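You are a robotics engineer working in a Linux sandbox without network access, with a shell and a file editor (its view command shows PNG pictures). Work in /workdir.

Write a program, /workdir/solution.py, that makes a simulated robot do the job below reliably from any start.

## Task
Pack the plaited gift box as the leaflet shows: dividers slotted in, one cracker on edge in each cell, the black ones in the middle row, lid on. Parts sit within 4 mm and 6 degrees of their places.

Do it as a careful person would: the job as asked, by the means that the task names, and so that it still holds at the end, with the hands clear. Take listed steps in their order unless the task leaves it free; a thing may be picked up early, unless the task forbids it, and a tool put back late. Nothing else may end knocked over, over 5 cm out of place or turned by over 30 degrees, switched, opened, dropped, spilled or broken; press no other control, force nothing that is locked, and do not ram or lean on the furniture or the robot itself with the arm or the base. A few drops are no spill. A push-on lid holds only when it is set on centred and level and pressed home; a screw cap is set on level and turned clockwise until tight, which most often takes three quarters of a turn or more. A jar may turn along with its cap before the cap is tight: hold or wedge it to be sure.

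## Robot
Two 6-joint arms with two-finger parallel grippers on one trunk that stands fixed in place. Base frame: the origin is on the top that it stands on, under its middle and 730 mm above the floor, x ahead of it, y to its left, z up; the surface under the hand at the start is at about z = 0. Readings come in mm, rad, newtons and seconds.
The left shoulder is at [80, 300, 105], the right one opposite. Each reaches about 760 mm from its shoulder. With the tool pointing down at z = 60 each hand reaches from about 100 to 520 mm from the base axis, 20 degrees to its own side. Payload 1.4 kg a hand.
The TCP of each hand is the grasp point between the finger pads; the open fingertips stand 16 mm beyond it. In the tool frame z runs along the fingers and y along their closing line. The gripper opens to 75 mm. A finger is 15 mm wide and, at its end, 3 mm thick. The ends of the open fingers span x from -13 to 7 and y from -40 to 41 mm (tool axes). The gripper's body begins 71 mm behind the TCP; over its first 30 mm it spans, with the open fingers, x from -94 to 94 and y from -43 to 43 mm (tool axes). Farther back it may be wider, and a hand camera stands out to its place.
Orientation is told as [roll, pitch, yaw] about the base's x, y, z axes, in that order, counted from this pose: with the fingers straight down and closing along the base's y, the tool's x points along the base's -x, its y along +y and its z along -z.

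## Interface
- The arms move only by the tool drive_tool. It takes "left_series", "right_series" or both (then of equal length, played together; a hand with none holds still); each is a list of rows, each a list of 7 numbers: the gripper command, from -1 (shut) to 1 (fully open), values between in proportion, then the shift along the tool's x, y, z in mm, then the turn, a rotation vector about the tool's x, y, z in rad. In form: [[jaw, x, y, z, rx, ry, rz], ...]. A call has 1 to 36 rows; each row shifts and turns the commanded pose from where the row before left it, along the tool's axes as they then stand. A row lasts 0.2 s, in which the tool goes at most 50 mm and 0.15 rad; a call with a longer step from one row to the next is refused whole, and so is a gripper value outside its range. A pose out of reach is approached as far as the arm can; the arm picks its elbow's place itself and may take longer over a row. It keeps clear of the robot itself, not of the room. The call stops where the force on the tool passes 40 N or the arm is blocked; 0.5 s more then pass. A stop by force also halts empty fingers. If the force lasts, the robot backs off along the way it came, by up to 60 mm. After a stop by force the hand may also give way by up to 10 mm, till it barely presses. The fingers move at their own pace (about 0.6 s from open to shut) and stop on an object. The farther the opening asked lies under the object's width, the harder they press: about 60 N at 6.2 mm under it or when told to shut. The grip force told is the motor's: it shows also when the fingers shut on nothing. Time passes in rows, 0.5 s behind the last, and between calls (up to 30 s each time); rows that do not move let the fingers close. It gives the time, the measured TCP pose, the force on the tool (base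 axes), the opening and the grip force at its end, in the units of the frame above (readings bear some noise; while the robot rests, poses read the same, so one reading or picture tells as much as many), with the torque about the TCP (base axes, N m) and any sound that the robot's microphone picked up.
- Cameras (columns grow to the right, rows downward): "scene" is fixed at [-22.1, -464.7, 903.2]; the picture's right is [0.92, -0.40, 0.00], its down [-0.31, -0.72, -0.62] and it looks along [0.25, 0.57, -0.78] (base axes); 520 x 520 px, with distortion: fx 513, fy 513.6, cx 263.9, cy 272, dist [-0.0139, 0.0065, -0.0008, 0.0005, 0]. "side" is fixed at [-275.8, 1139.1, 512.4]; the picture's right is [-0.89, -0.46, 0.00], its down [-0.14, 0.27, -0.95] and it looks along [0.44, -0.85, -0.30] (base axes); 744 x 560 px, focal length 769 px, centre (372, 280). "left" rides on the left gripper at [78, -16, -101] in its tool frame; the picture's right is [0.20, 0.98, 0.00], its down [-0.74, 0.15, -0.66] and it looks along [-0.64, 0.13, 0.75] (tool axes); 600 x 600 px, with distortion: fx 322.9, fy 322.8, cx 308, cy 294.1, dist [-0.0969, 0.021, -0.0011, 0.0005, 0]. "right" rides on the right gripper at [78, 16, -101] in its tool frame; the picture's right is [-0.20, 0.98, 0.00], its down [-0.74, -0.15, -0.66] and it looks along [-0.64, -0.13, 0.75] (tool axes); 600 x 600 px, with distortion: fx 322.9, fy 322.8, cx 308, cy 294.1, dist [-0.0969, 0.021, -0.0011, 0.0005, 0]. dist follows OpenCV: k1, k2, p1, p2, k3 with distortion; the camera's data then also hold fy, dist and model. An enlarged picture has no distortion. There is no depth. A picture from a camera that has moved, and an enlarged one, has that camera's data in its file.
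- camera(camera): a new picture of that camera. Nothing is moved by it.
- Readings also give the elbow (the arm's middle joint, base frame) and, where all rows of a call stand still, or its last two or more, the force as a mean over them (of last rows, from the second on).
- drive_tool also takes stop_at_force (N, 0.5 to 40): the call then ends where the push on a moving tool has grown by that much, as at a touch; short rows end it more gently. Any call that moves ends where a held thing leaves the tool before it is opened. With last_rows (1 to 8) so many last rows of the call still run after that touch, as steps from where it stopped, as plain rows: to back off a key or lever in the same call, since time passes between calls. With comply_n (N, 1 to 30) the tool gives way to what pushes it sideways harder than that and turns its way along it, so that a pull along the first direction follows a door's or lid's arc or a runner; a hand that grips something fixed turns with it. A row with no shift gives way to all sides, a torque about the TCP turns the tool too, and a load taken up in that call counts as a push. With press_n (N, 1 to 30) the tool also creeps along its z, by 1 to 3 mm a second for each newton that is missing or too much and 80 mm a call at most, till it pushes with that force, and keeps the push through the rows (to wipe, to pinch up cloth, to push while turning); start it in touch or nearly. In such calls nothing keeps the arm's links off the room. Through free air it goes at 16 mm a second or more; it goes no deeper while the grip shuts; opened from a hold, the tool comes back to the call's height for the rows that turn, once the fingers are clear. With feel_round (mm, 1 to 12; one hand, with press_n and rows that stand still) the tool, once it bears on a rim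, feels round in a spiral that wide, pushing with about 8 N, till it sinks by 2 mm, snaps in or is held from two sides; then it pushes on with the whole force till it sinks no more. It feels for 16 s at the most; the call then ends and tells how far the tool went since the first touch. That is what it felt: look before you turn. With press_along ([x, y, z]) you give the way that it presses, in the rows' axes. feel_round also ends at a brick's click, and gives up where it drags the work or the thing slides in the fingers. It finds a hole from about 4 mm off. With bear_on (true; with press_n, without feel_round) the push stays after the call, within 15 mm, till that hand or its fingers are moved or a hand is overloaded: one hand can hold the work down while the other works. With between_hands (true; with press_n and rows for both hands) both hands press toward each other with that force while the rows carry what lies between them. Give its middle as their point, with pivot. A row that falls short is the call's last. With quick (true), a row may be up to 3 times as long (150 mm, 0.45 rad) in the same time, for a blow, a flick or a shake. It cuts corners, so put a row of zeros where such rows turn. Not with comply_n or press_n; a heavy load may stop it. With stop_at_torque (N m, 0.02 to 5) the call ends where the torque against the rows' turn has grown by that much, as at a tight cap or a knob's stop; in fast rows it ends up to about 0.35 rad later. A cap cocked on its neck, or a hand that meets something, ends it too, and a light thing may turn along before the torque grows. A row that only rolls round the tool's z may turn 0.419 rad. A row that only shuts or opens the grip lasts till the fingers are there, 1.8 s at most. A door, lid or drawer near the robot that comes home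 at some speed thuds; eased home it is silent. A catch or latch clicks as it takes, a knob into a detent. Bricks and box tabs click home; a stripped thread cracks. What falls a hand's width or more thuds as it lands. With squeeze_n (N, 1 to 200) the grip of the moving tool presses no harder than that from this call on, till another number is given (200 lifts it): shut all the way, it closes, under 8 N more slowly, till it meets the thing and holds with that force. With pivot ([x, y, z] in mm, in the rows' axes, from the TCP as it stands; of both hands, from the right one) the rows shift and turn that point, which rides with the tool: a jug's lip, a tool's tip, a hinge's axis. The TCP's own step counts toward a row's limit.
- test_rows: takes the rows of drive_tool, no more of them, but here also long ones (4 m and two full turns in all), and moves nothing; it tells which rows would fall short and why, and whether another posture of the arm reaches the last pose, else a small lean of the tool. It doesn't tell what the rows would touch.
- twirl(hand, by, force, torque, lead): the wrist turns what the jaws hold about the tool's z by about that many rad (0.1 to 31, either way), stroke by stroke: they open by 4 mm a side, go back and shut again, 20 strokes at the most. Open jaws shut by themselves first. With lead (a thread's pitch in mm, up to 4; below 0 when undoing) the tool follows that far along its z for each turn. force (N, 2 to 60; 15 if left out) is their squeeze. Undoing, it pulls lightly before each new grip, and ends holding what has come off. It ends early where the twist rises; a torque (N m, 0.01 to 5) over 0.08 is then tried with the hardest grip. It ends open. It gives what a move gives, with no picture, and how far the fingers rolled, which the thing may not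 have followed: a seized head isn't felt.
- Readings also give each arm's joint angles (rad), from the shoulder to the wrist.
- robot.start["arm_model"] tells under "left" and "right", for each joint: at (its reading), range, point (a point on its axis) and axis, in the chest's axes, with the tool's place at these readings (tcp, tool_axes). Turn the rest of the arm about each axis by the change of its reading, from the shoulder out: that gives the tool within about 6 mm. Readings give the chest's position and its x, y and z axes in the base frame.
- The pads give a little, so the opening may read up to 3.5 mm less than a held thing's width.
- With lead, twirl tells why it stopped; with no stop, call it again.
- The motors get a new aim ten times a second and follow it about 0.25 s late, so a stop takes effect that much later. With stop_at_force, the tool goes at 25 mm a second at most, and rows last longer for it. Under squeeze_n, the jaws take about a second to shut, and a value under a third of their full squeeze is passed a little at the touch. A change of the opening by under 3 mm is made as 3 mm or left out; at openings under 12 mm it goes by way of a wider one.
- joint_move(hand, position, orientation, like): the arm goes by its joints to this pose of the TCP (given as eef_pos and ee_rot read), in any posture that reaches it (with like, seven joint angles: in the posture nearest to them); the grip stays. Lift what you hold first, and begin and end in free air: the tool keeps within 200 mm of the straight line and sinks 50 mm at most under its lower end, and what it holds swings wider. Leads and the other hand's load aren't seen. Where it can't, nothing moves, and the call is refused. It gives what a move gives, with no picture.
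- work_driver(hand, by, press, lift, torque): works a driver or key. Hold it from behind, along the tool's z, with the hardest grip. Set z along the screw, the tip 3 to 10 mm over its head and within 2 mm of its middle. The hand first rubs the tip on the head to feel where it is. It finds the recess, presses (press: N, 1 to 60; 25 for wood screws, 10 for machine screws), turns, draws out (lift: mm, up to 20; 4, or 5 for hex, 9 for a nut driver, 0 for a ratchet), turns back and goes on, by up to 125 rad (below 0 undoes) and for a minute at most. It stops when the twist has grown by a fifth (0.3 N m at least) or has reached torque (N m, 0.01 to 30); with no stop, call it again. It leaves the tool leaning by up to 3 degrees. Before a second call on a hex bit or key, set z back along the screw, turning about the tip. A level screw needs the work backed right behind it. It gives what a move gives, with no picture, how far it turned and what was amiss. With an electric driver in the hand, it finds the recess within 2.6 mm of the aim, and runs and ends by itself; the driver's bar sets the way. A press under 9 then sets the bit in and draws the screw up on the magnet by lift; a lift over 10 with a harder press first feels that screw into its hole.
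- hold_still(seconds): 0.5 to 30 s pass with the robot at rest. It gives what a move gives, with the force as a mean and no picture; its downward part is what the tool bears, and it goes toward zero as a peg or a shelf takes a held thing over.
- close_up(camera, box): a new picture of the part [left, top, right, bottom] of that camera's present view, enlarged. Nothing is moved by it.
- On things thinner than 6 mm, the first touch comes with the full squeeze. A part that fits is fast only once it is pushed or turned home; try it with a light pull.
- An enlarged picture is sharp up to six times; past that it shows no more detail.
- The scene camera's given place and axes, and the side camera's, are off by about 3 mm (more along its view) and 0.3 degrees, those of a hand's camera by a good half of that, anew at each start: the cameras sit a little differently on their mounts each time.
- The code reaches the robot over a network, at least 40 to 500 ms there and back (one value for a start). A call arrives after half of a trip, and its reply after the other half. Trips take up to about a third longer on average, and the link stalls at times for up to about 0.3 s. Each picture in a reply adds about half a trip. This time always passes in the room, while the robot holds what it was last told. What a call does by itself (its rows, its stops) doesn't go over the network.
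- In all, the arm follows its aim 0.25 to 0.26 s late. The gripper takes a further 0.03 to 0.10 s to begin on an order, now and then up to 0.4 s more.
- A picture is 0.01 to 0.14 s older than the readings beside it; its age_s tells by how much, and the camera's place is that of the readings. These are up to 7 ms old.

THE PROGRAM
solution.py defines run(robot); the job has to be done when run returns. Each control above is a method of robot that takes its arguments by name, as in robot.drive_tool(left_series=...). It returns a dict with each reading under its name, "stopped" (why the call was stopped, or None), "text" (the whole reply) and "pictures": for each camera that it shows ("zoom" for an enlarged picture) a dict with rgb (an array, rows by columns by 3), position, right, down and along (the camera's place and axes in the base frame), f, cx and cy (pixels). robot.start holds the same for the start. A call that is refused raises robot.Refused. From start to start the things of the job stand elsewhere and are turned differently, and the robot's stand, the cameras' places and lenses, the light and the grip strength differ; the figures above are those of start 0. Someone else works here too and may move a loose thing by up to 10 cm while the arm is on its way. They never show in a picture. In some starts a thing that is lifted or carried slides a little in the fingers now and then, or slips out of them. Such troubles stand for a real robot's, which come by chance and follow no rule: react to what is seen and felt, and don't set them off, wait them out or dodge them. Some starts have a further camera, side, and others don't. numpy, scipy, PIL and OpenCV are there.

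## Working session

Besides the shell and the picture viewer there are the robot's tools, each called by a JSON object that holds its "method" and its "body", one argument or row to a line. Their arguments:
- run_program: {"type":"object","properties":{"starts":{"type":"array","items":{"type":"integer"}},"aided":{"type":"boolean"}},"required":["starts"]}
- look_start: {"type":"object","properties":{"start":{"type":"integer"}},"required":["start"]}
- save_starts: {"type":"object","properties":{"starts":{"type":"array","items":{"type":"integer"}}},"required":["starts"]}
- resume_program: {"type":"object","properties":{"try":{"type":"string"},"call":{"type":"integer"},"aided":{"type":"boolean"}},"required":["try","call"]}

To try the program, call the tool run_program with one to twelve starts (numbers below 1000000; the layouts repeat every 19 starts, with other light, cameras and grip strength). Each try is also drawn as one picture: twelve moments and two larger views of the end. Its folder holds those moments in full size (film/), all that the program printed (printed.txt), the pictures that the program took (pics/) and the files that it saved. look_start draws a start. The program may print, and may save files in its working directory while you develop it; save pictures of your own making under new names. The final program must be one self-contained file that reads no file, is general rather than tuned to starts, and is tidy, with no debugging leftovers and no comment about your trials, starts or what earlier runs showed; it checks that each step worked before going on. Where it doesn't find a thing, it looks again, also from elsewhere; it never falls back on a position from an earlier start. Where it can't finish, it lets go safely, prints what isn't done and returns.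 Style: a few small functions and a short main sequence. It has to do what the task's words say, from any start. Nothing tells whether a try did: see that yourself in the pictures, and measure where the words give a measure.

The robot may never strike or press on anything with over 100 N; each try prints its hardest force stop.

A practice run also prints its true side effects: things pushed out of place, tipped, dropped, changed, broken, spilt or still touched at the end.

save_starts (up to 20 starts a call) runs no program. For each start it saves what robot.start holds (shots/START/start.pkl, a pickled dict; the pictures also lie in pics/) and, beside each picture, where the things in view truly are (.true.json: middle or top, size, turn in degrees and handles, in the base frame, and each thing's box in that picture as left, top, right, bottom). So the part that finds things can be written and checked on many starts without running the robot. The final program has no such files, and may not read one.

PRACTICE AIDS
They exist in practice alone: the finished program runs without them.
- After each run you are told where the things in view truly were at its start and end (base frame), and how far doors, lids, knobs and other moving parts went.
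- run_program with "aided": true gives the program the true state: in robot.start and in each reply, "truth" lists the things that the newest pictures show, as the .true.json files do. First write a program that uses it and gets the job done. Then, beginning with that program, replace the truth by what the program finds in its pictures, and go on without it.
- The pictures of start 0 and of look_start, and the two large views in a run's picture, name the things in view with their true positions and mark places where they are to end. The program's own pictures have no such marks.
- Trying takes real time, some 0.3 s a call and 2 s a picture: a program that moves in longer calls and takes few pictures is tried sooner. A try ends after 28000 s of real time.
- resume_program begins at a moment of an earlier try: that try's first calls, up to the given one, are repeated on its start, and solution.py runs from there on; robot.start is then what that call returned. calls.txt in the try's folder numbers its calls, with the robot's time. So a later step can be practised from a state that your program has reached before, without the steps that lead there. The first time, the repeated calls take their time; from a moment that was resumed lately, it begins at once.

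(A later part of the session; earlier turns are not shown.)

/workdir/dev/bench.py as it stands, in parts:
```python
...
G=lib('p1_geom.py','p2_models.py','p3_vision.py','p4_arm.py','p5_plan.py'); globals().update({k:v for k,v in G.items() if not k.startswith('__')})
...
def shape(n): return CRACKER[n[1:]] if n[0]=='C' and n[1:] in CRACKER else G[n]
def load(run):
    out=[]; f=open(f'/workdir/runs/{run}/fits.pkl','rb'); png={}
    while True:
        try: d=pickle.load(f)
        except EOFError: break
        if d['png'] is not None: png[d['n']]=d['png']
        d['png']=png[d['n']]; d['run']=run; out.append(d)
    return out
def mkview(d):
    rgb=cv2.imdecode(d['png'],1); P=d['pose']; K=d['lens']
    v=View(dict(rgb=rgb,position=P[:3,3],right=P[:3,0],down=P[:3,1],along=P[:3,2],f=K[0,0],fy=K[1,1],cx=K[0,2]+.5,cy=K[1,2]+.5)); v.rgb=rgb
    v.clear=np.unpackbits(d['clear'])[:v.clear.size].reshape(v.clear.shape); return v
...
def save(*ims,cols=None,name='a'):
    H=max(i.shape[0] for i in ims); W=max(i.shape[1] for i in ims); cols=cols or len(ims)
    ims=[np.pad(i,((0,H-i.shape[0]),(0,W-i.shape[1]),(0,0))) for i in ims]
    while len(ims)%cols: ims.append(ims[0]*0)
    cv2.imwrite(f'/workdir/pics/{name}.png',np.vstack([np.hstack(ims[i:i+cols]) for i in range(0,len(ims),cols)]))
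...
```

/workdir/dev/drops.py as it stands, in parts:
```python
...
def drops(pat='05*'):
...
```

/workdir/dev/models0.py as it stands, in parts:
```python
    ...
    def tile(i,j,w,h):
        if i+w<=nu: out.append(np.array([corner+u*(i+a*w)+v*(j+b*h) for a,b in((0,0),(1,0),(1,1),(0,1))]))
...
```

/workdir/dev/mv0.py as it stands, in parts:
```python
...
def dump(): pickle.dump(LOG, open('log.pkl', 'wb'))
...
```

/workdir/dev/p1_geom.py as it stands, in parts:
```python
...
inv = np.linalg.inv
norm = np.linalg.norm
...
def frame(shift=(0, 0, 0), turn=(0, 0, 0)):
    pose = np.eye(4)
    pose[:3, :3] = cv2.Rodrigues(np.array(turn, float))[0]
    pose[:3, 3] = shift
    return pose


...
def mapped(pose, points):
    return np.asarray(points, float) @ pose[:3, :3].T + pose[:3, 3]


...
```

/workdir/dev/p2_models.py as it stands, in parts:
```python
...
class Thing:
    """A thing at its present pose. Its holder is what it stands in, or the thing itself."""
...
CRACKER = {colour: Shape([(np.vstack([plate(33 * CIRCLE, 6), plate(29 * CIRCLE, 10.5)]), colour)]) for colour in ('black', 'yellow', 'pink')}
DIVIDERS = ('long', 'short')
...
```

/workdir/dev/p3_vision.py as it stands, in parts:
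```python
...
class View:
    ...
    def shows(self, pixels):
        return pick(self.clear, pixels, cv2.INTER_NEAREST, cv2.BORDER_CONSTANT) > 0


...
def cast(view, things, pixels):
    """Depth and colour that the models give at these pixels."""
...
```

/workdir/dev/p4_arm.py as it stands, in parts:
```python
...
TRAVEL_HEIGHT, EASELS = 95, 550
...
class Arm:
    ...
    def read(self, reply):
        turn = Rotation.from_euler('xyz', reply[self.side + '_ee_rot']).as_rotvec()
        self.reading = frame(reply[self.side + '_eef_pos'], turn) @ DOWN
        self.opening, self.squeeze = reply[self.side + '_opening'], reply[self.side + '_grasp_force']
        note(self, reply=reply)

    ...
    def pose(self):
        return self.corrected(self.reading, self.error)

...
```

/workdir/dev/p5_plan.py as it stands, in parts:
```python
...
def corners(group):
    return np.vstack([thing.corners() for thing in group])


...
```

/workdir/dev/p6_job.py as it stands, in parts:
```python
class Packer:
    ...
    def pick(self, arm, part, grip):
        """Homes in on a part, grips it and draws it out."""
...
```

{"method": "run_program", "body": {
  "starts": [124,125,126,127,128],
  "aided": true
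}}

```text
start 124: the program ran to its end; ended at 848 s after 600 calls; force stops 0; side effects: none; picture: runs/052_start124/film.png
truly, at the start (base frame, mm): plaited lid middle [446.0, -217.0, 36.0], turned -96.0 degrees; long cream divider middle [459.0, 114.0, 27.0], turned -80.0 degrees; long cream divider middle [496.0, 121.0, 27.0], turned -80.0 degrees; short brown divider middle [421.0, 108.0, 27.0], turned -80.0 degrees; black fried cracker middle [139.0, 152.0, 38.0], turned -58.0 degrees; yellow fried cracker middle [186.0, 182.0, 38.0], turned -58.0 degrees; pink fried cracker middle [234.0, 212.0, 38.0], turned -58.0 degrees; pink fried cracker middle [180.0, -187.0, 38.0], turned -120.0 degrees; black fried cracker middle [229.0, -215.0, 38.0], turned -120.0 degrees; yellow fried cracker middle [277.0, -243.0, 38.0], turned -120.0 degrees; orange crank wheel middle [308.0, 345.0, 23.0], turned -90.0 degrees; clear lid middle [445.0, 390.0, 13.0], turned -90.0 degrees; white gear middle [320.0, 440.0, 6.0], turned -90.0 degrees; brass bush middle [235.0, 370.0, 5.0], turned -90.0 degrees; cooling stand middle [229.0, -215.0, 17.0], turned -120.0 degrees; slotted block middle [459.0, 114.0, 9.0], turned -80.0 degrees
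truly, at the end (base frame, mm): plaited lid middle [431.0, -268.0, 36.0], turned -96.0 degrees; long cream divider middle [306.0, -31.0, 32.0], turned -90.0 degrees; long cream divider middle [271.0, -31.0, 32.0], turned -90.0 degrees; short brown divider middle [289.0, -31.0, 32.0], turned -1.0 degrees; black fried cracker middle [289.0, 13.0, 44.0], turned -90.0 degrees; yellow fried cracker middle [323.0, 14.0, 44.0], turned -90.0 degrees; pink fried cracker middle [254.0, 8.0, 44.0], turned -90.0 degrees; pink fried cracker middle [254.0, -68.0, 43.0], turned -90.0 degrees; black fried cracker middle [290.0, -66.0, 43.0], turned -91.0 degrees; yellow fried cracker middle [325.0, -70.0, 44.0], turned -90.0 degrees; plaited gift box middle [289.0, -31.0, 32.0], turned -90.0 degrees; slotted block middle [457.0, 114.0, 9.0], turned -80.0 degrees; cooling stand middle [186.0, 182.0, 17.0], turned -58.0 degrees; cooling stand middle [228.0, -215.0, 17.0], turned -120.0 degrees; leaflet middle [639.0, -30.0, 133.0], turned -90.0 degrees; orange crank wheel middle [308.0, 345.0, 23.0], turned -90.0 degrees

start 125: the program ran to its end; ended at 872 s after 610 calls; force stops 0; side effects: none; picture: runs/052_start125/film.png
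truly, at the start (base frame, mm): plaited lid middle [472.0, -98.0, 36.0], turned -91.0 degrees; long cream divider middle [451.0, 209.0, 27.0], turned -100.0 degrees; long cream divider middle [489.0, 203.0, 27.0], turned -100.0 degrees; short brown divider middle [414.0, 216.0, 27.0], turned -100.0 degrees; black fried cracker middle [127.0, 131.0, 38.0], turned -68.0 degrees; yellow fried cracker middle [179.0, 152.0, 38.0], turned -68.0 degrees; pink fried cracker middle [231.0, 173.0, 38.0], turned -68.0 degrees; pink fried cracker middle [246.0, -217.0, 38.0], turned -97.0 degrees; black fried cracker middle [302.0, -224.0, 38.0], turned -97.0 degrees; yellow fried cracker middle [358.0, -230.0, 38.0], turned -97.0 degrees; orange crank wheel middle [308.0, 345.0, 23.0], turned -90.0 degrees; slotted block middle [451.0, 209.0, 9.0], turned -100.0 degrees; clear lid middle [445.0, 390.0, 13.0], turned -90.0 degrees; cooling stand middle [302.0, -224.0, 17.0], turned -97.0 degrees; white gear middle [320.0, 440.0, 6.0], turned -90.0 degrees; brass bush middle [235.0, 370.0, 5.0], turned -90.0 degrees
truly, at the end (base frame, mm): plaited lid middle [472.0, -98.0, 36.0], turned -91.0 degrees; long cream divider middle [309.0, -32.0, 32.0], turned -90.0 degrees; long cream divider middle [274.0, -32.0, 32.0], turned -90.0 degrees; short brown divider middle [292.0, -32.0, 32.0], turned 0.0 degrees; black fried cracker middle [290.0, 13.0, 44.0], turned -90.0 degrees; yellow fried cracker middle [327.0, 11.0, 43.0], turned -90.0 degrees; pink fried cracker middle [256.0, 6.0, 43.0], turned -90.0 degrees; pink fried cracker middle [257.0, -70.0, 44.0], turned -90.0 degrees; black fried cracker middle [292.0, -73.0, 43.0], turned -90.0 degrees; yellow fried cracker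 middle [327.0, -69.0, 43.0], turned -91.0 degrees; cooling stand middle [301.0, -224.0, 17.0], turned -97.0 degrees; plaited gift box middle [291.0, -31.0, 32.0], turned -90.0 degrees; cooling stand middle [179.0, 152.0, 17.0], turned -68.0 degrees; leaflet middle [648.0, -66.0, 133.0], turned -90.0 degrees; slotted block middle [450.0, 210.0, 9.0], turned -99.0 degrees

start 126: the program ran to its end; ended at 1062 s after 601 calls; force stops 0; side effects: none; picture: runs/052_start126/film.png
truly, at the start (base frame, mm): plaited lid middle [446.0, -273.0, 36.0], turned -101.0 degrees; long cream divider middle [463.0, 43.0, 27.0], turned -80.0 degrees; long cream divider middle [500.0, 50.0, 27.0], turned -80.0 degrees; short brown divider middle [425.0, 36.0, 27.0], turned -80.0 degrees; black fried cracker middle [228.0, 155.0, 38.0], turned -76.0 degrees; yellow fried cracker middle [282.0, 168.0, 38.0], turned -76.0 degrees; pink fried cracker middle [336.0, 182.0, 38.0], turned -76.0 degrees; pink fried cracker middle [181.0, -328.0, 38.0], turned -72.0 degrees; black fried cracker middle [235.0, -311.0, 38.0], turned -72.0 degrees; yellow fried cracker middle [288.0, -294.0, 38.0], turned -72.0 degrees; clear lid middle [445.0, 340.0, 13.0], turned -90.0 degrees; orange crank wheel middle [308.0, 295.0, 23.0], turned -90.0 degrees; white gear middle [320.0, 390.0, 6.0], turned -90.0 degrees; brass bush middle [235.0, 320.0, 5.0], turned -90.0 degrees; cooling stand middle [282.0, 168.0, 17.0], turned -76.0 degrees; cooling stand middle [235.0, -311.0, 17.0], turned -72.0 degrees
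truly, at the end (base frame, mm): plaited lid middle [446.0, -273.0, 36.0], turned -101.0 degrees; long cream divider middle [309.0, -81.0, 32.0], turned -90.0 degrees; long cream divider middle [274.0, -81.0, 32.0], turned -90.0 degrees; short brown divider middle [292.0, -81.0, 32.0], turned -179.0 degrees; black fried cracker middle [291.0, -42.0, 44.0], turned -90.0 degrees; yellow fried cracker middle [282.0, 169.0, 38.0], turned -76.0 degrees; pink fried cracker middle [254.0, -37.0, 44.0], turned -90.0 degrees; pink fried cracker middle [258.0, -123.0, 44.0], turned -90.0 degrees; black fried cracker middle [292.0, -120.0, 44.0], turned 90.0 degrees; yellow fried cracker middle [327.0, -118.0, 44.0], turned 90.0 degrees; cooling stand middle [235.0, -311.0, 17.0], turned -72.0 degrees; plaited gift box middle [291.0, -81.0, 32.0], turned -90.0 degrees; slotted block middle [462.0, 43.0, 9.0], turned -80.0 degrees; leaflet middle [644.0, -105.0, 133.0], turned -90.0 degrees; cooling stand middle [282.0, 169.0, 17.0], turned -76.0 degrees
yellow Trouble('the hand does not get

start 127: the program crashed; ended at 209 s after 130 calls; force stops 0; side effects: gf box is still touched; gf long0 is still touched; picture: runs/052_start127/film.png
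truly, at the start (base frame, mm): plaited lid middle [453.0, -162.0, 36.0], turned -99.0 degrees; long cream divider middle [444.0, 61.0, 27.0], turned -94.0 degrees; long cream divider middle [482.0, 58.0, 27.0], turned -94.0 degrees; short brown divider middle [406.0, 64.0, 27.0], turned -94.0 degrees; black fried cracker middle [225.0, 144.0, 38.0], turned -95.0 degrees; yellow fried cracker middle [281.0, 139.0, 38.0], turned -95.0 degrees; pink fried cracker middle [337.0, 135.0, 38.0], turned -95.0 degrees; pink fried cracker middle [202.0, -291.0, 38.0], turned -121.0 degrees; black fried cracker middle [250.0, -320.0, 38.0], turned -121.0 degrees; yellow fried cracker middle [298.0, -349.0, 38.0], turned -121.0 degrees; clear lid middle [445.0, 340.0, 13.0], turned -90.0 degrees; orange crank wheel middle [308.0, 295.0, 23.0], turned -90.0 degrees; white gear middle [320.0, 390.0, 6.0], turned -90.0 degrees; cooling stand middle [250.0, -320.0, 17.0], turned -121.0 degrees; brass bush middle [235.0, 320.0, 5.0], turned -90.0 degrees; red rubber pad middle [245.0, 395.0, 5.0], turned -90.0 degrees
truly, at the end (base frame, mm): plaited lid middle [453.0, -162.0, 36.0], turned -99.0 degrees; long cream divider middle [252.0, -43.0, 125.0], turned 59.0 degrees; long cream divider middle [282.0, -60.0, 123.0], turned 59.0 degrees; short brown divider middle [406.0, 64.0, 27.0], turned -94.0 degrees; black fried cracker middle [225.0, 144.0, 38.0], turned -95.0 degrees; yellow fried cracker middle [281.0, 139.0, 38.0], turned -95.0 degrees; pink fried cracker middle [337.0, 135.0, 38.0], turned -95.0 degrees; pink fried cracker middle [202.0, -291.0, 38.0], turned -121.0 degrees; black fried cracker middle [250.0, -320.0, 38.0], turned -121.0 degrees; yellow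 fried cracker middle [298.0, -349.0, 38.0], turned -121.0 degrees; plaited gift box middle [267.0, -52.0, 124.0], turned 59.0 degrees; cooling stand middle [281.0, 139.0, 17.0], turned -95.0 degrees; slotted block middle [444.0, 61.0, 9.0], turned -94.0 degrees; cooling stand middle [250.0, -320.0, 17.0], turned -121.0 degrees; leaflet middle [639.0, -80.0, 133.0], turned -90.0 degrees; orange crank wheel middle [308.0, 295.0, 23.0], turned -90.0 degrees
Traceback (most recent call last):
  File "solution.py", line 998, in run
    if kind=='put': v=P.sight(arm,P.box)
                      ~~~~~~~^^^^^^^^^^^
  File "solution.py", line 824, in sight
    raise Lost(holder)
<run_path>.Lost: <<run_path>.Thing object at 0x7f1eb35bfb60>

start 128: the program ran to its end; ended at 833 s after 566 calls; force stops 0; side effects: none; picture: runs/052_start128/film.png
truly, at the start (base frame, mm): plaited lid middle [437.0, -190.0, 36.0], turned -75.0 degrees; long cream divider middle [463.0, 172.0, 27.0], turned -78.0 degrees; long cream divider middle [500.0, 180.0, 27.0], turned -78.0 degrees; short brown divider middle [426.0, 164.0, 27.0], turned -78.0 degrees; black fried cracker middle [161.0, 236.0, 38.0], turned -89.0 degrees; yellow fried cracker middle [217.0, 238.0, 38.0], turned -89.0 degrees; pink fried cracker middle [273.0, 239.0, 38.0], turned -89.0 degrees; pink fried cracker middle [193.0, -200.0, 38.0], turned -66.0 degrees; black fried cracker middle [244.0, -178.0, 38.0], turned -66.0 degrees; yellow fried cracker middle [295.0, -155.0, 38.0], turned -66.0 degrees; orange crank wheel middle [308.0, 395.0, 23.0], turned -90.0 degrees; slotted block middle [463.0, 172.0, 9.0], turned -78.0 degrees; clear lid middle [445.0, 440.0, 13.0], turned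 -90.0 degrees; cooling stand middle [217.0, 238.0, 17.0], turned -89.0 degrees; cooling stand middle [244.0, -178.0, 17.0], turned -66.0 degrees; brass bush middle [235.0, 420.0, 5.0], turned -90.0 degrees
truly, at the end (base frame, mm): plaited lid middle [437.0, -190.0, 36.0], turned -75.0 degrees; long cream divider middle [461.0, 172.0, 27.0], turned -78.0 degrees; long cream divider middle [272.0, 20.0, 32.0], turned -90.0 degrees; short brown divider middle [289.0, 20.0, 32.0], turned 0.0 degrees; black fried cracker middle [290.0, 58.0, 44.0], turned -90.0 degrees; yellow fried cracker middle [325.0, 60.0, 44.0], turned -90.0 degrees; pink fried cracker middle [255.0, 62.0, 44.0], turned -90.0 degrees; pink fried cracker middle [256.0, -20.0, 44.0], turned -90.0 degrees; black fried cracker middle [290.0, -23.0, 44.0], turned -90.0 degrees; yellow fried cracker middle [325.0, -22.0, 43.0], turned 90.0 degrees; cooling stand middle [244.0, -178.0, 17.0], turned -66.0 degrees; plaited gift box middle [290.0, 20.0, 32.0], turned -90.0 degrees; cooling stand middle [217.0, 238.0, 17.0], turned -89.0 degrees; slotted block middle [462.0, 172.0, 9.0], turned -78.0 degrees; leaflet middle [646.0, 3.0, 133.0], turned -91.0 degrees
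long Trouble('the hand does not get
```

```bash
cd /workdir/runs; grep -v "fing\|OPEN\|  fit" 052_start127/log.txt | tail -32 | cut -c1-190; for r in 126 128; do grep GRIP 052_start$r/log.txt | cut -c1-45; done | awk 'NR==1||NR==10||NR==6||NR==7'
```

```text
  l t175 n1 sum [-0.2  1.   0.6] at [278.5 -67.6 104. ] F [0.3, -0.5, 1.0] op 2.3 55.0  
ERR 55 [ 0.7 -0.4 -0.3 -0.  -0.1  0. ] true-est [ 1.3 -0.1 -0.2] y0 t0
  l t176 n1 sum [1.9 0.5 3.1] at [278.6 -66.4  99.9] F [-0.9, 1.0, -0.3] op 2.3 55.6  
ERR 51 [-1.3  0.9  0.1  0.2  0.1  0.1] true-est [ 1.2 -0.4  0.4] y0 t0
  l t178 n1 sum [ 0.5 -0.7  4.3] at [278.8 -68.4  99.2] F [1.4, -2.0, 1.3] op 2.3 55.1  
ERR 47 [ 1.1  1.2  2.9  0.1 -0.4  0. ] true-est [ 1.  -0.6 -0.4] y0 t0
  l t179 n2 sum [ 3.4 -1.   6. ] at [280.7 -66.9  95.2] F [0.1, -0.5, 0.7] op 2.3 54.8  
      T box(1,0,32)y-90 t0
ERR 43 [ 0.4  1.   3.2  0.1 -0.4 -0.1] true-est [ 0.7 -0.5  0.3] y0 t0
  l t181 n2 sum [ 2.9 -0.9  6.5] at [278.1 -65.1  90.2] F [0.1, 0.5, 0.2] op 2.3 54.9  
ERR 39 [-1.8 -0.   2.1  0.1 -0.3 -0.1] true-est [-0.2 -0.4  0.4] y0 t0
  l t183 n3 sum [3.5 0.1 8.3] at [278.1 -65.9  78.6] F [1.8, -2.8, 1.0] op 2.3 55.0  
      T box(1,1,32)y-90 t0
ERR 32 [-2.1 -0.1 28.1 -0.1 -0.  -0.1] true-est [ 1.1 -0.4  0.4] y0 t0
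  l t184 n1 sum [1.  0.  2.5] at [278.9 -66.   77.3] F [1.2, -0.6, 0.2] op 2.3 54.4  
ERR 25 [-1.7  0.2 27.8 -0.1 -0.1 -0.1] true-est [ 1.7 -0.7  0.7] y0 t0
  l t186 n3 sum [3.6 0.2 8.6] at [279.4 -66.4  67.3] F [1.2, 0.1, 0.1] op 2.3 55.5  
ERR 18 [-1.5  0.6 17.3 -0.4 -0.  -0.1] true-est [ 1.5 -0.2  1.2] y0 t0
  l t188 n2 sum [2.2 0.1 5.2] at [279.1 -65.4  60.8] F [-0.2, -0.3, 0.0] op 2.3 55.0  
      T long(-17,2,43)y-90 t0
ERR 12 [-3.1 -0.3 11.5 -0.4  0.2 -0.1] true-est [ 1.9 -0.3 -0. ] y0 t0
  l t189 n2 sum [2.6 0.1 6.2] at [279.7 -66.5  56. ] F [-0.1, -0.1, 0.1] op 2.3 55.2  
      T long(-16,1,39)y-90 t0
ERR 5 [-2.2  0.3  6.9 -0.1  0.1 -0.2] true-est [2.1 0.2 0.6] y0 t0
  l t191 n3 sum [3.5 0.1 8.2] at [279.9 -66.6  49.7] F [0.6, -1.5, 3.4] op 2.3 54.8  
      T long(-16,0,32)y-90 t0
ERR -2 [-1.5  0.6 -0.1 -0.2 -0.3 -0.1] true-est [ 2.6 -0.2  0.6] y0 t0
  l t193 n1 sum [0. 0. 0.] at [279.1 -66.4  47.9] F [-0.3, 0.3, 1.0] op 13.3 0.0  
  l t194 n6 sum [-11.5  -0.5 -27.7] at [278.6 -66.5  69.8] F [-0.7, 2.2, -1.0] op 13.3 0.1  
AFTER 0.58 [ 0.3  0.5  0.5 -0.5  0.  -0. ] true-est [ 0.6 -0.2  0. ] y0 t0
  l t201 n1 sum [0. 0. 0.] at [279.3 -66.5  70.8] F [0.8, -0.7, -0.1] op 60.0 0.1  
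  l t207 n28 sum [ -24.2  -45.2 -102.5] at [298.4 -44.7 165.9] F [0.7, -0.9, -0.6] op 60.0 0.0  
GRIP [-0.7 -0.  -3.  -0.  -0.3 -0.1] mount [-
GRIP [-4.6  0.7 -4.9  0.2 -0.5 -0.2] mount [-
GRIP [-0.6  0.9  0.2 -0.5 -0.1  0.1] mount [-
GRIP [-1.7  0.5 -4.8 -0.4 -0.2 -0.1] mount [-
```

```bash
cd /workdir/dev
cat > x_loc.py <<'E'
def skin(corners, count=400):
    """Points spread evenly over the hull of these corners, and their normals."""
    hull = ConvexHull(corners)
    facets = corners[hull.simplices]
    areas = norm(np.cross(facets[:, 1] - facets[:, 0], facets[:, 2] - facets[:, 0]), axis=1)
    shares = (np.arange(count)[:, None] * (0.8192, 0.6710, 0.5497) + 0.5) % 1
    index = np.searchsorted(np.cumsum(areas) / areas.sum(), shares[:, 0])
    a, b = np.sqrt(shares[:, 1:2]), shares[:, 2:]
    return (1 - a) * facets[index, 0] + a * (1 - b) * facets[index, 1] + a * b * facets[index, 2], hull.equations[index, :3]

LOOKS = dict(black=((0.33, 0.08, 0.95, 0.28), (0.06, 0.07, 0.07, 0.12)), yellow=((0.17, 0.50, 1.28, 0.28), (0.06, 0.10, 0.06, 0.12)),
             pink=((0.45, 0.18, 1.22, 0.28), (0.08, 0.06, 0.06, 0.12)), long=((0.11, 0.20, 1.26, 0.03), (0.04, 0.06, 0.12, 0.12)),
             short=((0.41, 0.44, 1.15, 0.03), (0.04, 0.06, 0.09, 0.12)), lid=((0.17, 0.40, 1.25, 0.2), (0.09, 0.08, 0.09, 0.15)))
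BL, KW, FL, PW, NS = 1.5, np.array([0.04, 0.05, 0.05, 0.09]), 0.02, 1.0, 80

def evidence(view, name, others):
    """At half size: how much each pixel speaks for the part and against the known things, and the depth of those."""
    light = view.colours[..., 2]
    grain = cv2.GaussianBlur(abs(light - cv2.GaussianBlur(light, (0, 0), 3)), (0, 0), 2)
    seen = np.dstack([cv2.GaussianBlur(view.colours, (0, 0), BL), 9 * cv2.medianBlur(grain, 5)])[::2, ::2]
    size, seen = seen.shape[:2], seen.reshape(-1, 4)
    pixels = 2.0 * np.indices(size)[::-1].reshape(2, -1).T
    depth, known = cast(view, others, pixels)
    rays, eye = view.rays(pixels), view.pose[:3, 3]
    ground = eye + rays * np.minimum(depth, eye[2] / np.maximum(-rays[:, 2], 0.01))[:, None]
    valid = (view.clear[::2, ::2].ravel() > 0) & (abs(ground[:, 0] - 305) < EASELS - 305) & (abs(ground[:, 1]) < 800)
    seen[:, :3] -= np.median((seen[:, :3] - known)[valid], axis=0)
    mean, spread = np.array(LOOKS[name])
    own = np.exp(-0.5 * (((seen - mean) / spread) ** 2).sum(1)) * np.prod(KW / spread)
    rest, labels = np.ones(len(seen)), (known * (100, 10, 20)).round().sum(1)
    for label in np.unique(labels[valid]):
        here = np.flatnonzero(valid & (labels == label))
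        samples = np.random.default_rng(0).choice(here, NS)
        rest[here] = np.exp(-0.5 * cdist(seen[here] / KW, seen[samples] / KW, 'sqeuclidean')).mean(1) * PW + FL * np.prod(KW / spread)
    return np.float32(np.c_[valid * (own - rest) / (own + rest), np.minimum(depth, 9e3)]).reshape(*size, 2)
from scipy.spatial.distance import cdist

def hunt(clues, shape, seeds, spread):
    """The pose near one of the seeds at which a shape's outline covers most of what speaks for it, and a score."""
    points, normals = skin(shape.corners)
    middle, random = points.mean(0), np.random.default_rng(0)
    seeds, amounts = np.array(seeds) @ frame(middle), np.zeros((len(seeds), 6))
    for keep, step, count in zip(np.geomspace(600, 20, 16).astype(int), np.geomspace(1, 0.05, 16), np.geomspace(30, 400, 16).astype(int)):
        poses = np.tile(np.eye(4), (len(seeds), 1, 1))
        poses[:, :3, 3], poses[:, :3, :3] = (amounts * spread)[:, :3], Rotation.from_rotvec((amounts * spread)[:, 3:]).as_matrix()
        poses = seeds @ poses
        poses[:, 2, 3] = np.maximum(poses[:, 2, 3], -(poses[:, 2, :3] @ (shape.corners - middle).T).min(1) - 1)
        axes = poses[:, :3, :3].transpose(0, 2, 1)
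        spots, facing = (points[:count] - middle) @ axes + poses[:, None, :3, 3], normals[:count] @ axes
        scores = -PR * (amounts ** 2).sum(1)
        for view, clue in clues:
            rays = spots - view.pose[:3, 3]
            like, behind = pick(clue, view.pixels(spots) / 2, cv2.INTER_NEAREST, cv2.BORDER_CONSTANT).transpose(2, 0, 1)
            area = (-(facing * rays).sum(2)).clip(0) / norm(rays, axis=2)
            scores += 4 * (like * area * (rays @ view.pose[:3, 2] < behind + 4)).mean(1) / len(clues)
        order = np.argsort(-scores)
        best = np.repeat(np.resize(order[:keep], keep), 8)
        seeds, amounts = seeds[best], amounts[best] + random.normal(size=(len(best), 6)) * step * (np.arange(len(best)) % 8 / 5)[:, None]
    return poses[order[0]] @ frame(-middle), scores[order[0]]
PR = 0.003
ANYHOW = np.array([10, 10, 10, 0.33, 0.33, 0.33])

def scatter(spot, reach, count=30000):
    random = np.random.default_rng(0)
    poses = np.tile(np.eye(4), (count, 1, 1))
    poses[:, :3, 3], poses[:, :3, :3] = spot + random.uniform(-1, 1, (count, 3)) * reach, Rotation.random(count, random).as_matrix()
    return poses
E
cat > t_loc.py <<'E'
from drops import *
exec(open('x_loc.py').read(),G)
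sel=None; show=1
for a in sys.argv[2:]: exec(a,G); exec(a) if a[:3] in('sel','sho') else 0
D=drops(sys.argv[1]); ims=[]; out=[]
for i,d in enumerate(D):
    if sel and d['name'] not in sel: continue
    V=[mkview(v) for v in d['views']]; O=d['O']+[Thing(e['name'],e['P'].shape,e['est']) for e in D[:i] if e['run']==d['run'] and e.get('sc',0)>.15]
    t=time.time(); C=[(v,G['evidence'](v,d['name'],O)) for v in V]; P,sc=G['hunt'](C,d['P'].shape,G['scatter'](d['spot'],(250,250,50)),G['ANYHOW']); d['est'],d['sc']=P,sc
    c=mapped(P,(d['P'].shape.corners.max(0)+d['P'].shape.corners.min(0))/2); tilt=np.degrees(np.arccos(abs(P[2,1] if d['name'] in CRACKER else P[2,2]))); tt=d['T'] and d['T']['tilt']
    out.append('%d%s %.2f %s t%.0f/%s'%(i,d['name'][:2],sc,','.join('%d'%x for x in ((c-d['C']).round() if d['T'] else c)),tilt,tt and min(tt,180-tt)))
    v=V[0]; e=C[0][1][...,0]; im=v.rgb[:,:,::-1].copy(); e=cv2.resize(e,im.shape[1::-1]); im[e>.1]=im[e>.1]//2+np.uint8((120,60,0))
    cv2.polylines(im,[cv2.convexHull(v.pixels(mapped(P,d['P'].shape.corners)).astype(np.int32))],True,(0,255,0),2)
    im=cv2.resize(im[:int(im.shape[0]*.62)],(240,148),interpolation=cv2.INTER_AREA); cv2.putText(im,str(i),(4,16),0,.5,(0,255,0),1); ims.append(im)
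print(' | '.join(out),'%.1fs'%(time.time()-t)); save(*ims,cols=7)
E
PYTHONPATH=.:$PYTHONPATH python3 t_loc.py '05[01]*'
```

```text
0bl 0.38 2,0,0 t4/0 | 1bl 0.25 7,0,-7 t75/90 | 2ye 0.13 4,-1,-6 t87/90 | 3ye 0.12 11,10,-12 t86/90 | 4pi 0.29 3,3,-5 t85/90 | 5pi 0.46 -3,-4,-1 t78/81 | 6li 0.09 -1,3,7 t15/24 | 7bl 0.46 5,-7,-9 t33/54 | 8bl 0.28 10,1,-7 t87/90 | 9ye 0.06 2,12,5 t87/87 | 10ye 0.04 -2,-1,-12 t80/27 | 11pi 0.29 6,-2,-5 t89/90 | 12pi 0.29 4,1,-5 t36/52 | 13li 0.01 58,22,74 t73/0 | 14bl 0.28 -1,6,0 t63/59 | 15bl 0.25 4,-1,-2 t85/80 | 16ye 0.00 -216,-95,-31 t56/77 | 17ye 0.36 1,1,3 t12/0 | 18pi 0.00 -104,-205,26 t38/89 | 19pi 0.30 4,-5,-7 t84/90 | 20li -0.01 146,-6,38 t25/0 | 21bl 0.36 0,2,-2 t2/0 | 22bl 0.60 2,2,-6 t19/26 | 23ye 0.00 168,-511,-3 t65/90 | 24ye 0.02 195,-64,-17 t36/0 | 25pi 0.33 -6,-3,0 t60/54 | 26lo 0.01 6,-123,-31 t43/90 | 27lo 0.02 -174,283,14 t65/90 | 28bl 0.19 10,2,-6 t73/90 | 29bl 0.03 6,2,-6 t74/90 | 30ye 0.40 2,0,2 t9/0 | 31ye 0.07 22,5,-8 t63/89 | 32pi 0.31 2,5,0 t89/90 | 33pi 0.42 1,1,-2 t54/57 | 34li 0.02 138,140,23 t88/0 | 35lo 0.12 1,-9,2 t45/55 | 36lo 0.12 30,-29,-32 t83/89 | 37sh 0.50 4,0,-2 t70/72 | 38bl 0.00 -223,-3,20 t44/55 | 39bl 0.19 4,-1,-1 t39/28 | 40ye 0.02 175,-275,35 t63/90 | 41ye 0.22 3,0,3 t34/23 | 42li 0.01 58,-14,40 t41/17 | 43lo 0.01 -34,-59,27 t64/68 | 44lo 0.19 -60,-52,-6 t59/0 | 45bl 0.24 -1,0,-1 t4/0 | 46bl 0.05 8,-2,-2 t88/90 | 47ye 0.07 0,20,0 t71/66 | 48ye 0.27 12,-3,-1 t58/90 | 49pi 0.14 1,-1,1 t31/20 | 50li 0.01 159,-27,36 t59/17 | 51lo 0.12 -11,-33,32 t73/0 | 52lo 0.02 -4,-24,39 t57/59 | 53sh 0.39 -8,5,3 t82/90 | 54bl 0.47 -2,3,-1 t3/0 | 55bl 0.15 7,5,-7 t74/90 | 56ye 0.00 -121,196,-32 t82/90 | 57ye 0.08 -2,8,0 t73/49 | 58pi 0.19 5,-9,-12 t85/90 | 59pi 0.04 131,225,-2 t89/90 | 60li 0.03 76,14,18 t25/0 1.6s
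```

View /workdir/pics/a.png

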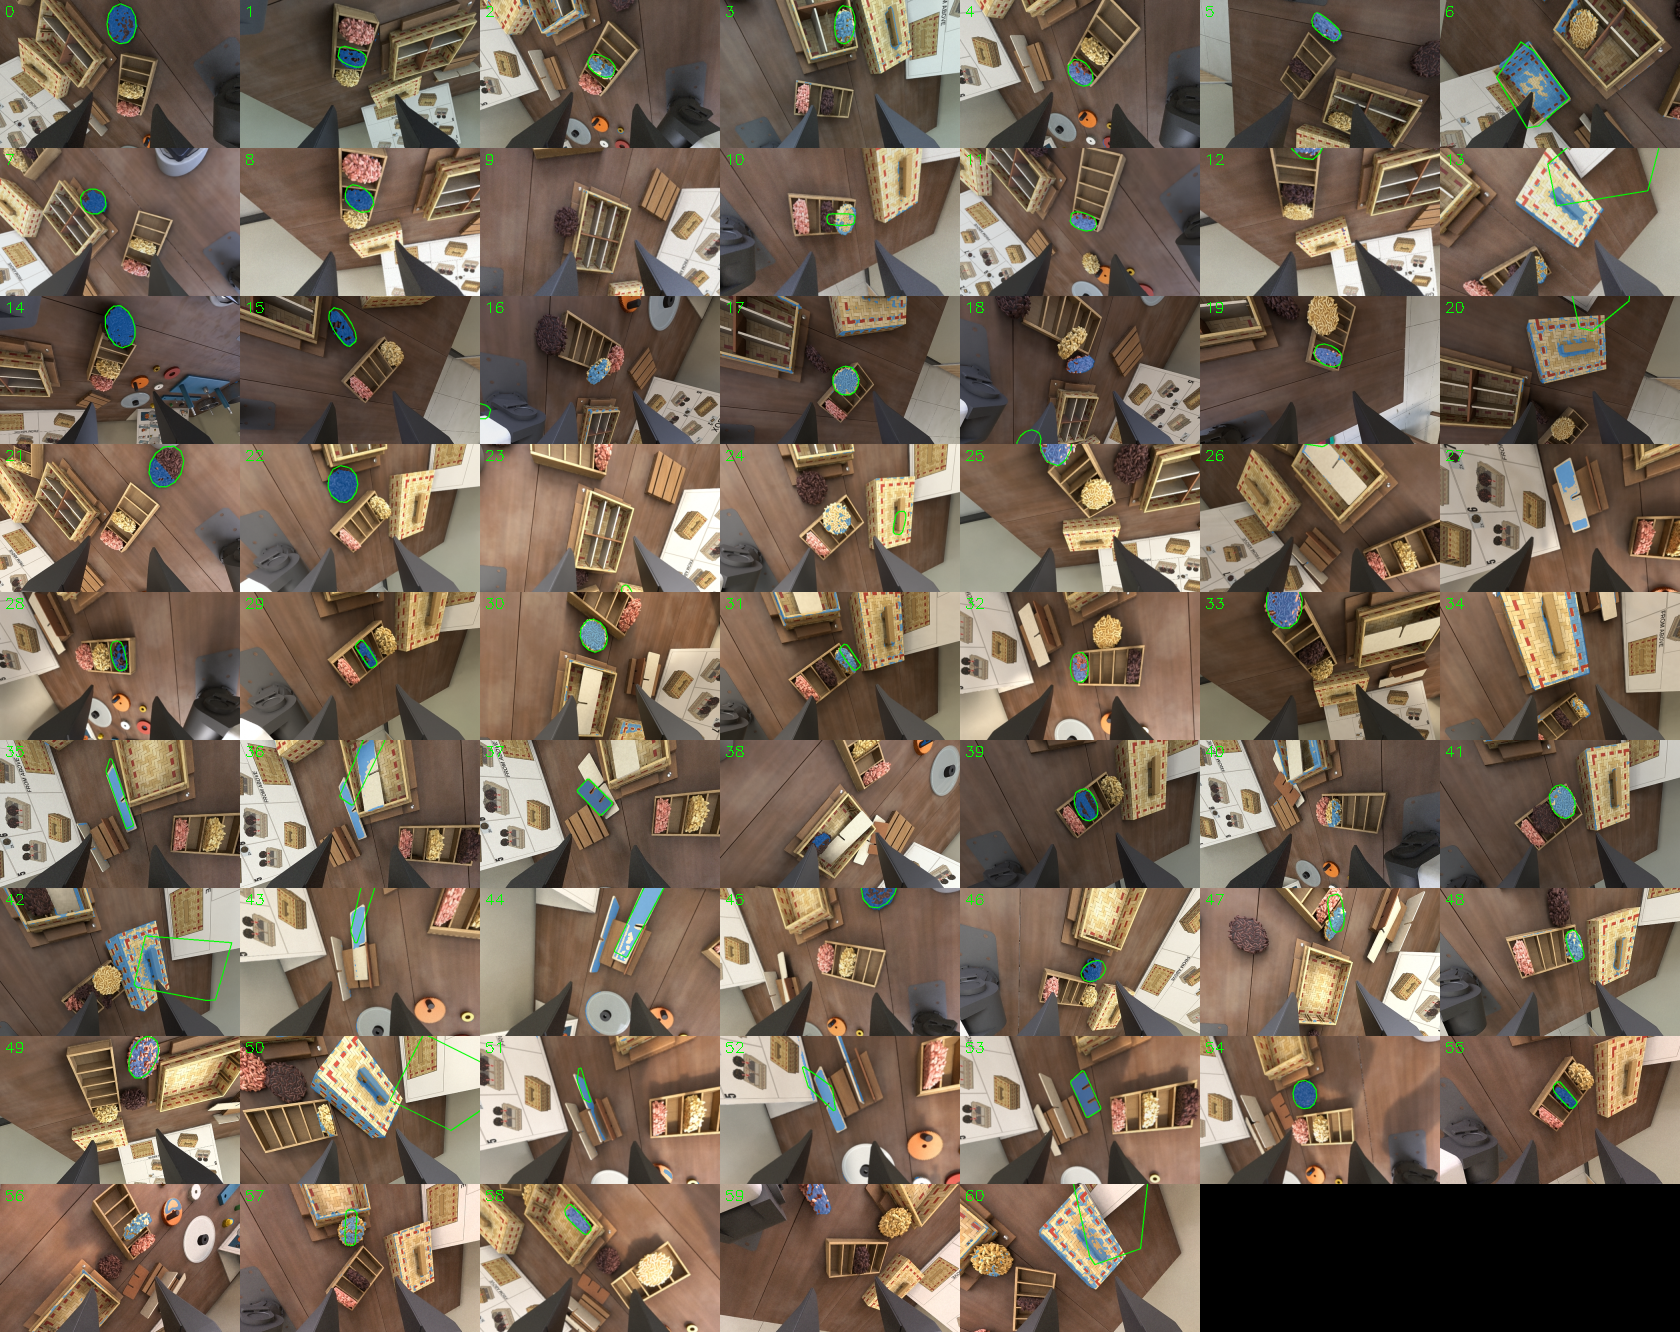

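```bash
cd /workdir/dev; cat > /tmp/s.py <<'E'
from drops import *
D=drops('05[012]*')
from collections import defaultdict
S=defaultdict(list)
for d in D:
  for vv in d['views'][:2]:
    v=mkview(vv); px=np.random.default_rng(0).uniform(0,600,(9000,2))*(1,.62); px=px[v.shows(px)]
    light=v.colours[...,2]; grain=cv2.GaussianBlur(abs(light-cv2.GaussianBlur(light,(0,0),3)),(0,0),2)
    seen=pick(np.dstack([cv2.GaussianBlur(v.colours,(0,0),1.5),9*cv2.medianBlur(grain,5)]),px)
    O=[t for t in d['O'] if t.name not in CRACKER and t.name not in DIVIDERS or any(norm((np.array(a['centre'])-t.corners().mean(0)))<6 for a in d['all'] if a['name'].startswith(t.name))]
    dep,col=cast(v,O,px); r=v.rays(px); P=v.pose[:3,3]+r*(v.pose[2,3]/np.maximum(-r[:,2],.01))[:,None]; desk=np.isinf(dep)&(P[:,0]>60)&(P[:,0]<550)
    off=np.median((seen[:,:3]-col)[desk|np.isfinite(dep)],0)
    for t in O:
        if t.name not in ('black','yellow','pink','long','short','lid'): continue
        m=np.flatnonzero(cast(v,[t],px)[0]<=np.minimum(dep,9e3))
        for s in ((4,0),(-4,0),(0,4),(0,-4)):
            if len(m): m=m[cast(v,[t],px[m]+s)[0]<=np.minimum(cast(v,O,px[m]+s)[0],9e3)]
        S[t.name].append(np.c_[seen[m],np.tile(off,(len(m),1))][:300])
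S={k:np.vstack(v) for k,v in S.items()}; pickle.dump(S,open('/tmp/S.pkl','wb'))
for k,v in S.items():
    print(k,len(v))
    for a,b in ((0,.95),(.95,1.05),(1.05,1.15),(1.15,1.25),(1.25,1.3),(1.3,1.34),(1.34,1.365),(1.365,1.4)):
        w=v[(v[:,2]>a)&(v[:,2]<=b)]
        if len(w)>len(v)*.04: print('  ',b,'%.2f'%(len(w)/len(v)),'raw',np.median(w[:,[0,1,3]],0),np.std(w[:,[0,1,3]],0),'-off',np.median(w[:,:3]-w[:,4:],0),np.std(w[:,:3]-w[:,4:],0))
E
PYTHONPATH=.:$PYTHONPATH python3 /tmp/s.py
```

```text
long 11703
   0.95 0.10 raw [0.4  0.17 0.38] [0.16 0.13 0.27] -off [0.33 0.16 0.9 ] [0.14 0.15 0.08]
   1.05 0.19 raw [0.17 0.17 0.12] [0.13 0.1  0.21] -off [0.17 0.23 1.04] [0.11 0.11 0.05]
   1.15 0.39 raw [0.13 0.16 0.07] [0.1  0.09 0.17] -off [0.12 0.2  1.12] [0.09 0.08 0.04]
   1.25 0.21 raw [0.1  0.15 0.21] [0.11 0.08 0.22] -off [0.1  0.18 1.18] [0.09 0.06 0.05]
   1.3 0.04 raw [0.09 0.13 0.47] [0.12 0.05 0.19] -off [0.07 0.14 1.26] [0.11 0.04 0.04]
black 3505
   0.95 0.50 raw [0.31 0.08 0.4 ] [0.06 0.09 0.21] -off [0.35 0.14 0.9 ] [0.05 0.08 0.07]
   1.05 0.31 raw [0.29 0.04 0.36] [0.04 0.07 0.16] -off [0.33 0.09 1.  ] [0.04 0.06 0.04]
   1.15 0.16 raw [0.27 0.02 0.36] [0.04 0.04 0.14] -off [0.31 0.07 1.09] [0.04 0.04 0.03]
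yellow 3807
   1.15 0.09 raw [0.21 0.55 0.36] [0.05 0.09 0.17] -off [0.25 0.61 1.14] [0.05 0.09 0.04]
   1.25 0.34 raw [0.18 0.49 0.29] [0.05 0.09 0.13] -off [0.22 0.56 1.23] [0.04 0.09 0.04]
   1.3 0.25 raw [0.14 0.42 0.26] [0.04 0.08 0.1 ] -off [0.18 0.49 1.28] [0.03 0.07 0.03]
   1.34 0.18 raw [0.11 0.37 0.22] [0.04 0.07 0.09] -off [0.14 0.43 1.32] [0.03 0.07 0.03]
   1.365 0.09 raw [0.05 0.27 0.19] [0.04 0.1  0.1 ] -off [0.07 0.32 1.36] [0.03 0.09 0.03]
pink 6104
   1.05 0.10 raw [0.54 0.2  0.41] [0.08 0.06 0.17] -off [0.56 0.26 1.07] [0.07 0.06 0.04]
   1.15 0.31 raw [0.5  0.16 0.35] [0.07 0.06 0.13] -off [0.52 0.23 1.14] [0.06 0.05 0.04]
   1.25 0.42 raw [0.43 0.13 0.31] [0.07 0.06 0.11] -off [0.46 0.2  1.21] [0.06 0.05 0.04]
   1.3 0.11 raw [0.35 0.13 0.29] [0.07 0.09 0.1 ] -off [0.35 0.17 1.26] [0.06 0.09 0.03]
lid 26759
   1.15 0.14 raw [0.24 0.38 0.29] [0.16 0.08 0.17] -off [0.24 0.43 1.15] [0.15 0.08 0.04]
   1.25 0.35 raw [0.19 0.37 0.2 ] [0.09 0.07 0.13] -off [0.18 0.41 1.22] [0.09 0.07 0.04]
   1.3 0.22 raw [0.15 0.35 0.17] [0.06 0.06 0.11] -off [0.15 0.39 1.29] [0.05 0.05 0.04]
   1.34 0.16 raw [0.12 0.32 0.15] [0.05 0.06 0.1 ] -off [0.14 0.37 1.33] [0.03 0.05 0.03]
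   1.365 0.07 raw [0.08 0.29 0.14] [0.03 0.06 0.09] -off [0.1  0.34 1.33] [0.02 0.05 0.03]
short 1173
   0.95 0.49 raw [0.43 0.49 0.14] [0.07 0.11 0.17] -off [0.45 0.56 0.86] [0.05 0.11 0.07]
   1.05 0.27 raw [0.36 0.4  0.12] [0.08 0.14 0.18] -off [0.42 0.47 0.99] [0.07 0.13 0.07]
   1.15 0.22 raw [0.32 0.25 0.23] [0.05 0.08 0.17] -off [0.36 0.31 1.12] [0.04 0.08 0.05]
```

```bash
cd /workdir/dev; cat > /tmp/s2.py <<'E'
import pickle,numpy as np
np.set_printoptions(precision=2,suppress=True)
S=pickle.load(open('/tmp/S.pkl','rb')); MIX=np.array([[1,0,0],[-1,1,.25],[0,-1,0]])
def ev(c,K): return np.log(-np.log(1-np.exp(c@np.linalg.inv(MIX)).clip(1,258)/K))@MIX
T=np.array([.25,.22,1.12])
for K in (266,290):
  print(K,ev(T,K))
  for k,v in S.items():
    if k=='long': v=v[v[:,0]<.25]
    w=ev(v[:,:3],K)-(ev(T+v[:,4:],K)-ev(T,K)); m=np.median(w,0); print(' ',k,m,1.48*np.median(abs(w-m),0),'slope',np.polyfit(w[:,2],w[:,:2],1)[0],'grain',np.percentile(v[:,3],[5,50,95]))
E
python3 /tmp/s2.py
```

```text
266 [ 0.32  0.26 -0.23]
  long [ 0.14  0.24 -0.2 ] [0.06 0.07 0.09] slope [-0.12 -0.1 ] grain [0.02 0.11 0.69]
  black [ 0.39  0.12 -0.42] [0.04 0.06 0.11] slope [-0.07 -0.3 ] grain [0.18 0.37 0.77]
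  yellow [ 0.31  0.7  -0.02] [0.07 0.1  0.11] slope [-0.3  -0.23] grain [0.11 0.26 0.54]
  pink [ 0.71  0.27 -0.14] [0.09 0.05 0.1 ] slope [-0.01 -0.13] grain [0.18 0.33 0.6 ]
  lid [ 0.29  0.56 -0.05] [0.09 0.1  0.14] slope [-0.42  0.41] grain [0.08 0.19 0.54]
  short [ 0.49  0.54 -0.41] [0.05 0.14 0.16] slope [-0.14 -0.71] grain [0.03 0.15 0.53]
290 [ 0.31  0.26 -0.25]
  long [ 0.14  0.23 -0.23] [0.06 0.07 0.09] slope [-0.21 -0.2 ] grain [0.02 0.11 0.69]
  black [ 0.39  0.12 -0.44] [0.04 0.06 0.11] slope [-0.09 -0.31] grain [0.18 0.37 0.77]
  yellow [ 0.29  0.67 -0.05] [0.07 0.1  0.1 ] slope [-0.39 -0.38] grain [0.11 0.26 0.54]
  pink [ 0.67  0.26 -0.17] [0.09 0.05 0.1 ] slope [-0.28 -0.19] grain [0.18 0.33 0.6 ]
  lid [ 0.26  0.53 -0.08] [0.07 0.09 0.14] slope [-0.6   0.27] grain [0.08 0.19 0.54]
  short [ 0.48  0.53 -0.44] [0.05 0.14 0.16] slope [-0.17 -0.73] grain [0.03 0.15 0.53]
```

```bash
cd /workdir/dev; cat > /tmp/p.py <<'E'
s=open('x_loc.py').read()
a=s.index('LOOKS ='); b=s.index('from scipy')
s=s[:a]+'''LOOKS = dict(black=(0.39, 0.11, -0.42, -0.09), yellow=(0.30, 0.68, 0.0, -0.12), pink=(0.70, 0.26, -0.13, -0.10),
             long=(0.13, 0.23, -0.05, -0.21), short=(0.49, 0.52, -0.25, -0.21), lid=(0.28, 0.56, -0.03, -0.14))
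MIX = np.float32([[1, 0, 0], [-1, 1, 0.25], [0, -1, 0]])
BL, SP, KW, FL, PW, NS, EX = 1.5, np.array([0.07, 0.09, 0.15, 0.06]), 0.7, 0.01, 1.0, 80, 1.3

def evened(colours):
    """Colours with the cameras' bleaching of bright places undone."""
    return np.log(-np.log(1 - np.exp(colours @ inv(MIX)).clip(1, 258) / 266)) @ MIX

def evidence(view, name, others):
    """At half size: how much each pixel speaks for the part and against the known things, and the depth of those."""
    light = view.colours[..., 2]
    grain = cv2.GaussianBlur(abs(light - cv2.GaussianBlur(light, (0, 0), 3)), (0, 0), 2)
    seen = np.dstack([evened(cv2.GaussianBlur(view.colours, (0, 0), BL)), np.log(9 * cv2.medianBlur(grain, 5) + 0.05) / 10])[::2, ::2]
    size, seen = seen.shape[:2], seen.reshape(-1, 4)
    pixels = 2.0 * np.indices(size)[::-1].reshape(2, -1).T
    depth, known = cast(view, others, pixels)
    known, rays, eye = evened(known), view.rays(pixels), view.pose[:3, 3]
    ground = eye + rays * np.minimum(depth, eye[2] / np.maximum(-rays[:, 2], 0.01))[:, None]
    valid = (view.clear[::2, ::2].ravel() > 0) & (abs(ground[:, 0] - 305) < EASELS - 305) & (abs(ground[:, 1]) < 800)
    seen[:, :3] -= np.median((seen[:, :3] - known)[valid], axis=0)
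    like = lambda squares: (1 + squares / 6) ** -5
    own = like((((seen - LOOKS[name]) / SP) ** 2).sum(1))
    usual = like((((seen[:, :3] - known) / SP[:3] / EX) ** 2).sum(1)) + 1e-3
    rest, labels, weights = np.ones(len(seen)), (known * (100, 10, 20)).round().sum(1), (usual / (usual + own)) ** 2
    for label in np.unique(labels[valid]):
        here = np.flatnonzero(valid & (labels == label))
        samples = np.random.default_rng(0).choice(here, NS, p=weights[here] / weights[here].sum())
        rest[here] = like(cdist(seen[here] / SP, seen[samples] / SP, 'sqeuclidean') / KW ** 2).mean(1) * PW + FL
    return np.float32(np.c_[valid * (own - rest) / (own + rest), np.minimum(depth, 9e3)]).reshape(*size, 2)
'''+s[b:]
open('x_loc.py','w').write(s)
E
python3 /tmp/p.py; PYTHONPATH=.:$PYTHONPATH python3 t_loc.py '05[01]*'
```

```text
0bl 0.89 0,0,0 t5/0 | 1bl 0.60 9,3,-7 t89/90 | 2ye 0.52 5,-2,-7 t70/90 | 3ye 0.63 3,1,0 t89/90 | 4pi 0.52 0,2,-3 t88/90 | 5pi 0.58 -2,-3,-1 t82/81 | 6li 0.39 4,-6,6 t34/24 | 7bl 0.81 5,-6,-9 t32/54 | 8bl 0.69 18,0,-15 t31/90 | 9ye 0.11 2,12,-2 t89/87 | 10ye 0.57 6,-4,-6 t25/27 | 11pi 0.42 5,-3,-7 t88/90 | 12pi 0.43 0,-2,-6 t32/52 | 13li 0.27 27,-11,6 t6/0 | 14bl 0.64 0,8,-3 t52/59 | 15bl 0.64 2,-2,-3 t90/80 | 16ye 0.44 4,-1,-6 t77/77 | 17ye 0.82 0,0,2 t9/0 | 18pi 0.48 4,1,-3 t89/89 | 19pi 0.58 5,-3,-7 t84/90 | 20li 0.40 -5,5,1 t2/0 | 21bl 0.53 2,0,-2 t1/0 | 22bl 1.05 3,1,-7 t15/26 | 23ye 0.23 1,-7,6 t89/90 | 24ye 0.60 7,-2,-10 t30/0 | 25pi 0.61 -4,-2,-1 t53/54 | 26lo 0.18 -4,-4,-22 t48/90 | 27lo 0.51 -1,2,-1 t73/90 | 28bl 0.64 10,1,-12 t48/90 | 29bl 0.53 11,1,-10 t53/90 | 30ye 0.63 1,-1,1 t8/0 | 31ye 0.49 17,0,-11 t49/89 | 32pi 0.50 1,3,-8 t85/90 | 33pi 0.72 8,-1,-13 t19/57 | 34li 0.14 5,19,-38 t18/0 | 35lo 0.22 113,97,11 t9/55 | 36lo 0.20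 30,-28,-30 t81/89 | 37sh 0.85 5,0,-1 t71/72 | 38bl 0.47 1,-1,-2 t62/55 | 39bl 0.52 -3,-4,-6 t10/28 | 40ye 0.63 16,-7,-9 t59/90 | 41ye 0.56 5,-1,-1 t24/23 | 42li 0.39 12,-5,-12 t30/17 | 43lo 0.23 51,225,-8 t88/68 | 44lo 0.30 3,-1,-2 t4/0 | 45bl 0.49 -1,0,-1 t4/0 | 46bl 0.83 4,0,-2 t80/90 | 47ye 0.29 38,-151,-1 t65/66 | 48ye 0.69 7,-1,-7 t78/90 | 49pi 0.95 6,1,-6 t13/20 | 50li 0.29 -7,-1,-15 t10/17 | 51lo 0.69 -5,4,-3 t5/0 | 52lo 0.39 -87,183,1 t53/59 | 53sh 0.96 -5,3,1 t84/90 | 54bl 0.85 -2,1,-2 t0/0 | 55bl 0.60 5,2,-7 t79/90 | 56ye 0.15 1,1,-1 t87/90 | 57ye 0.43 4,14,-5 t48/49 | 58pi 0.30 3,-3,-4 t86/90 | 59pi 0.12 -1,21,-19 t12/90 | 60li 0.09 37,13,16 t10/0 1.5s
```

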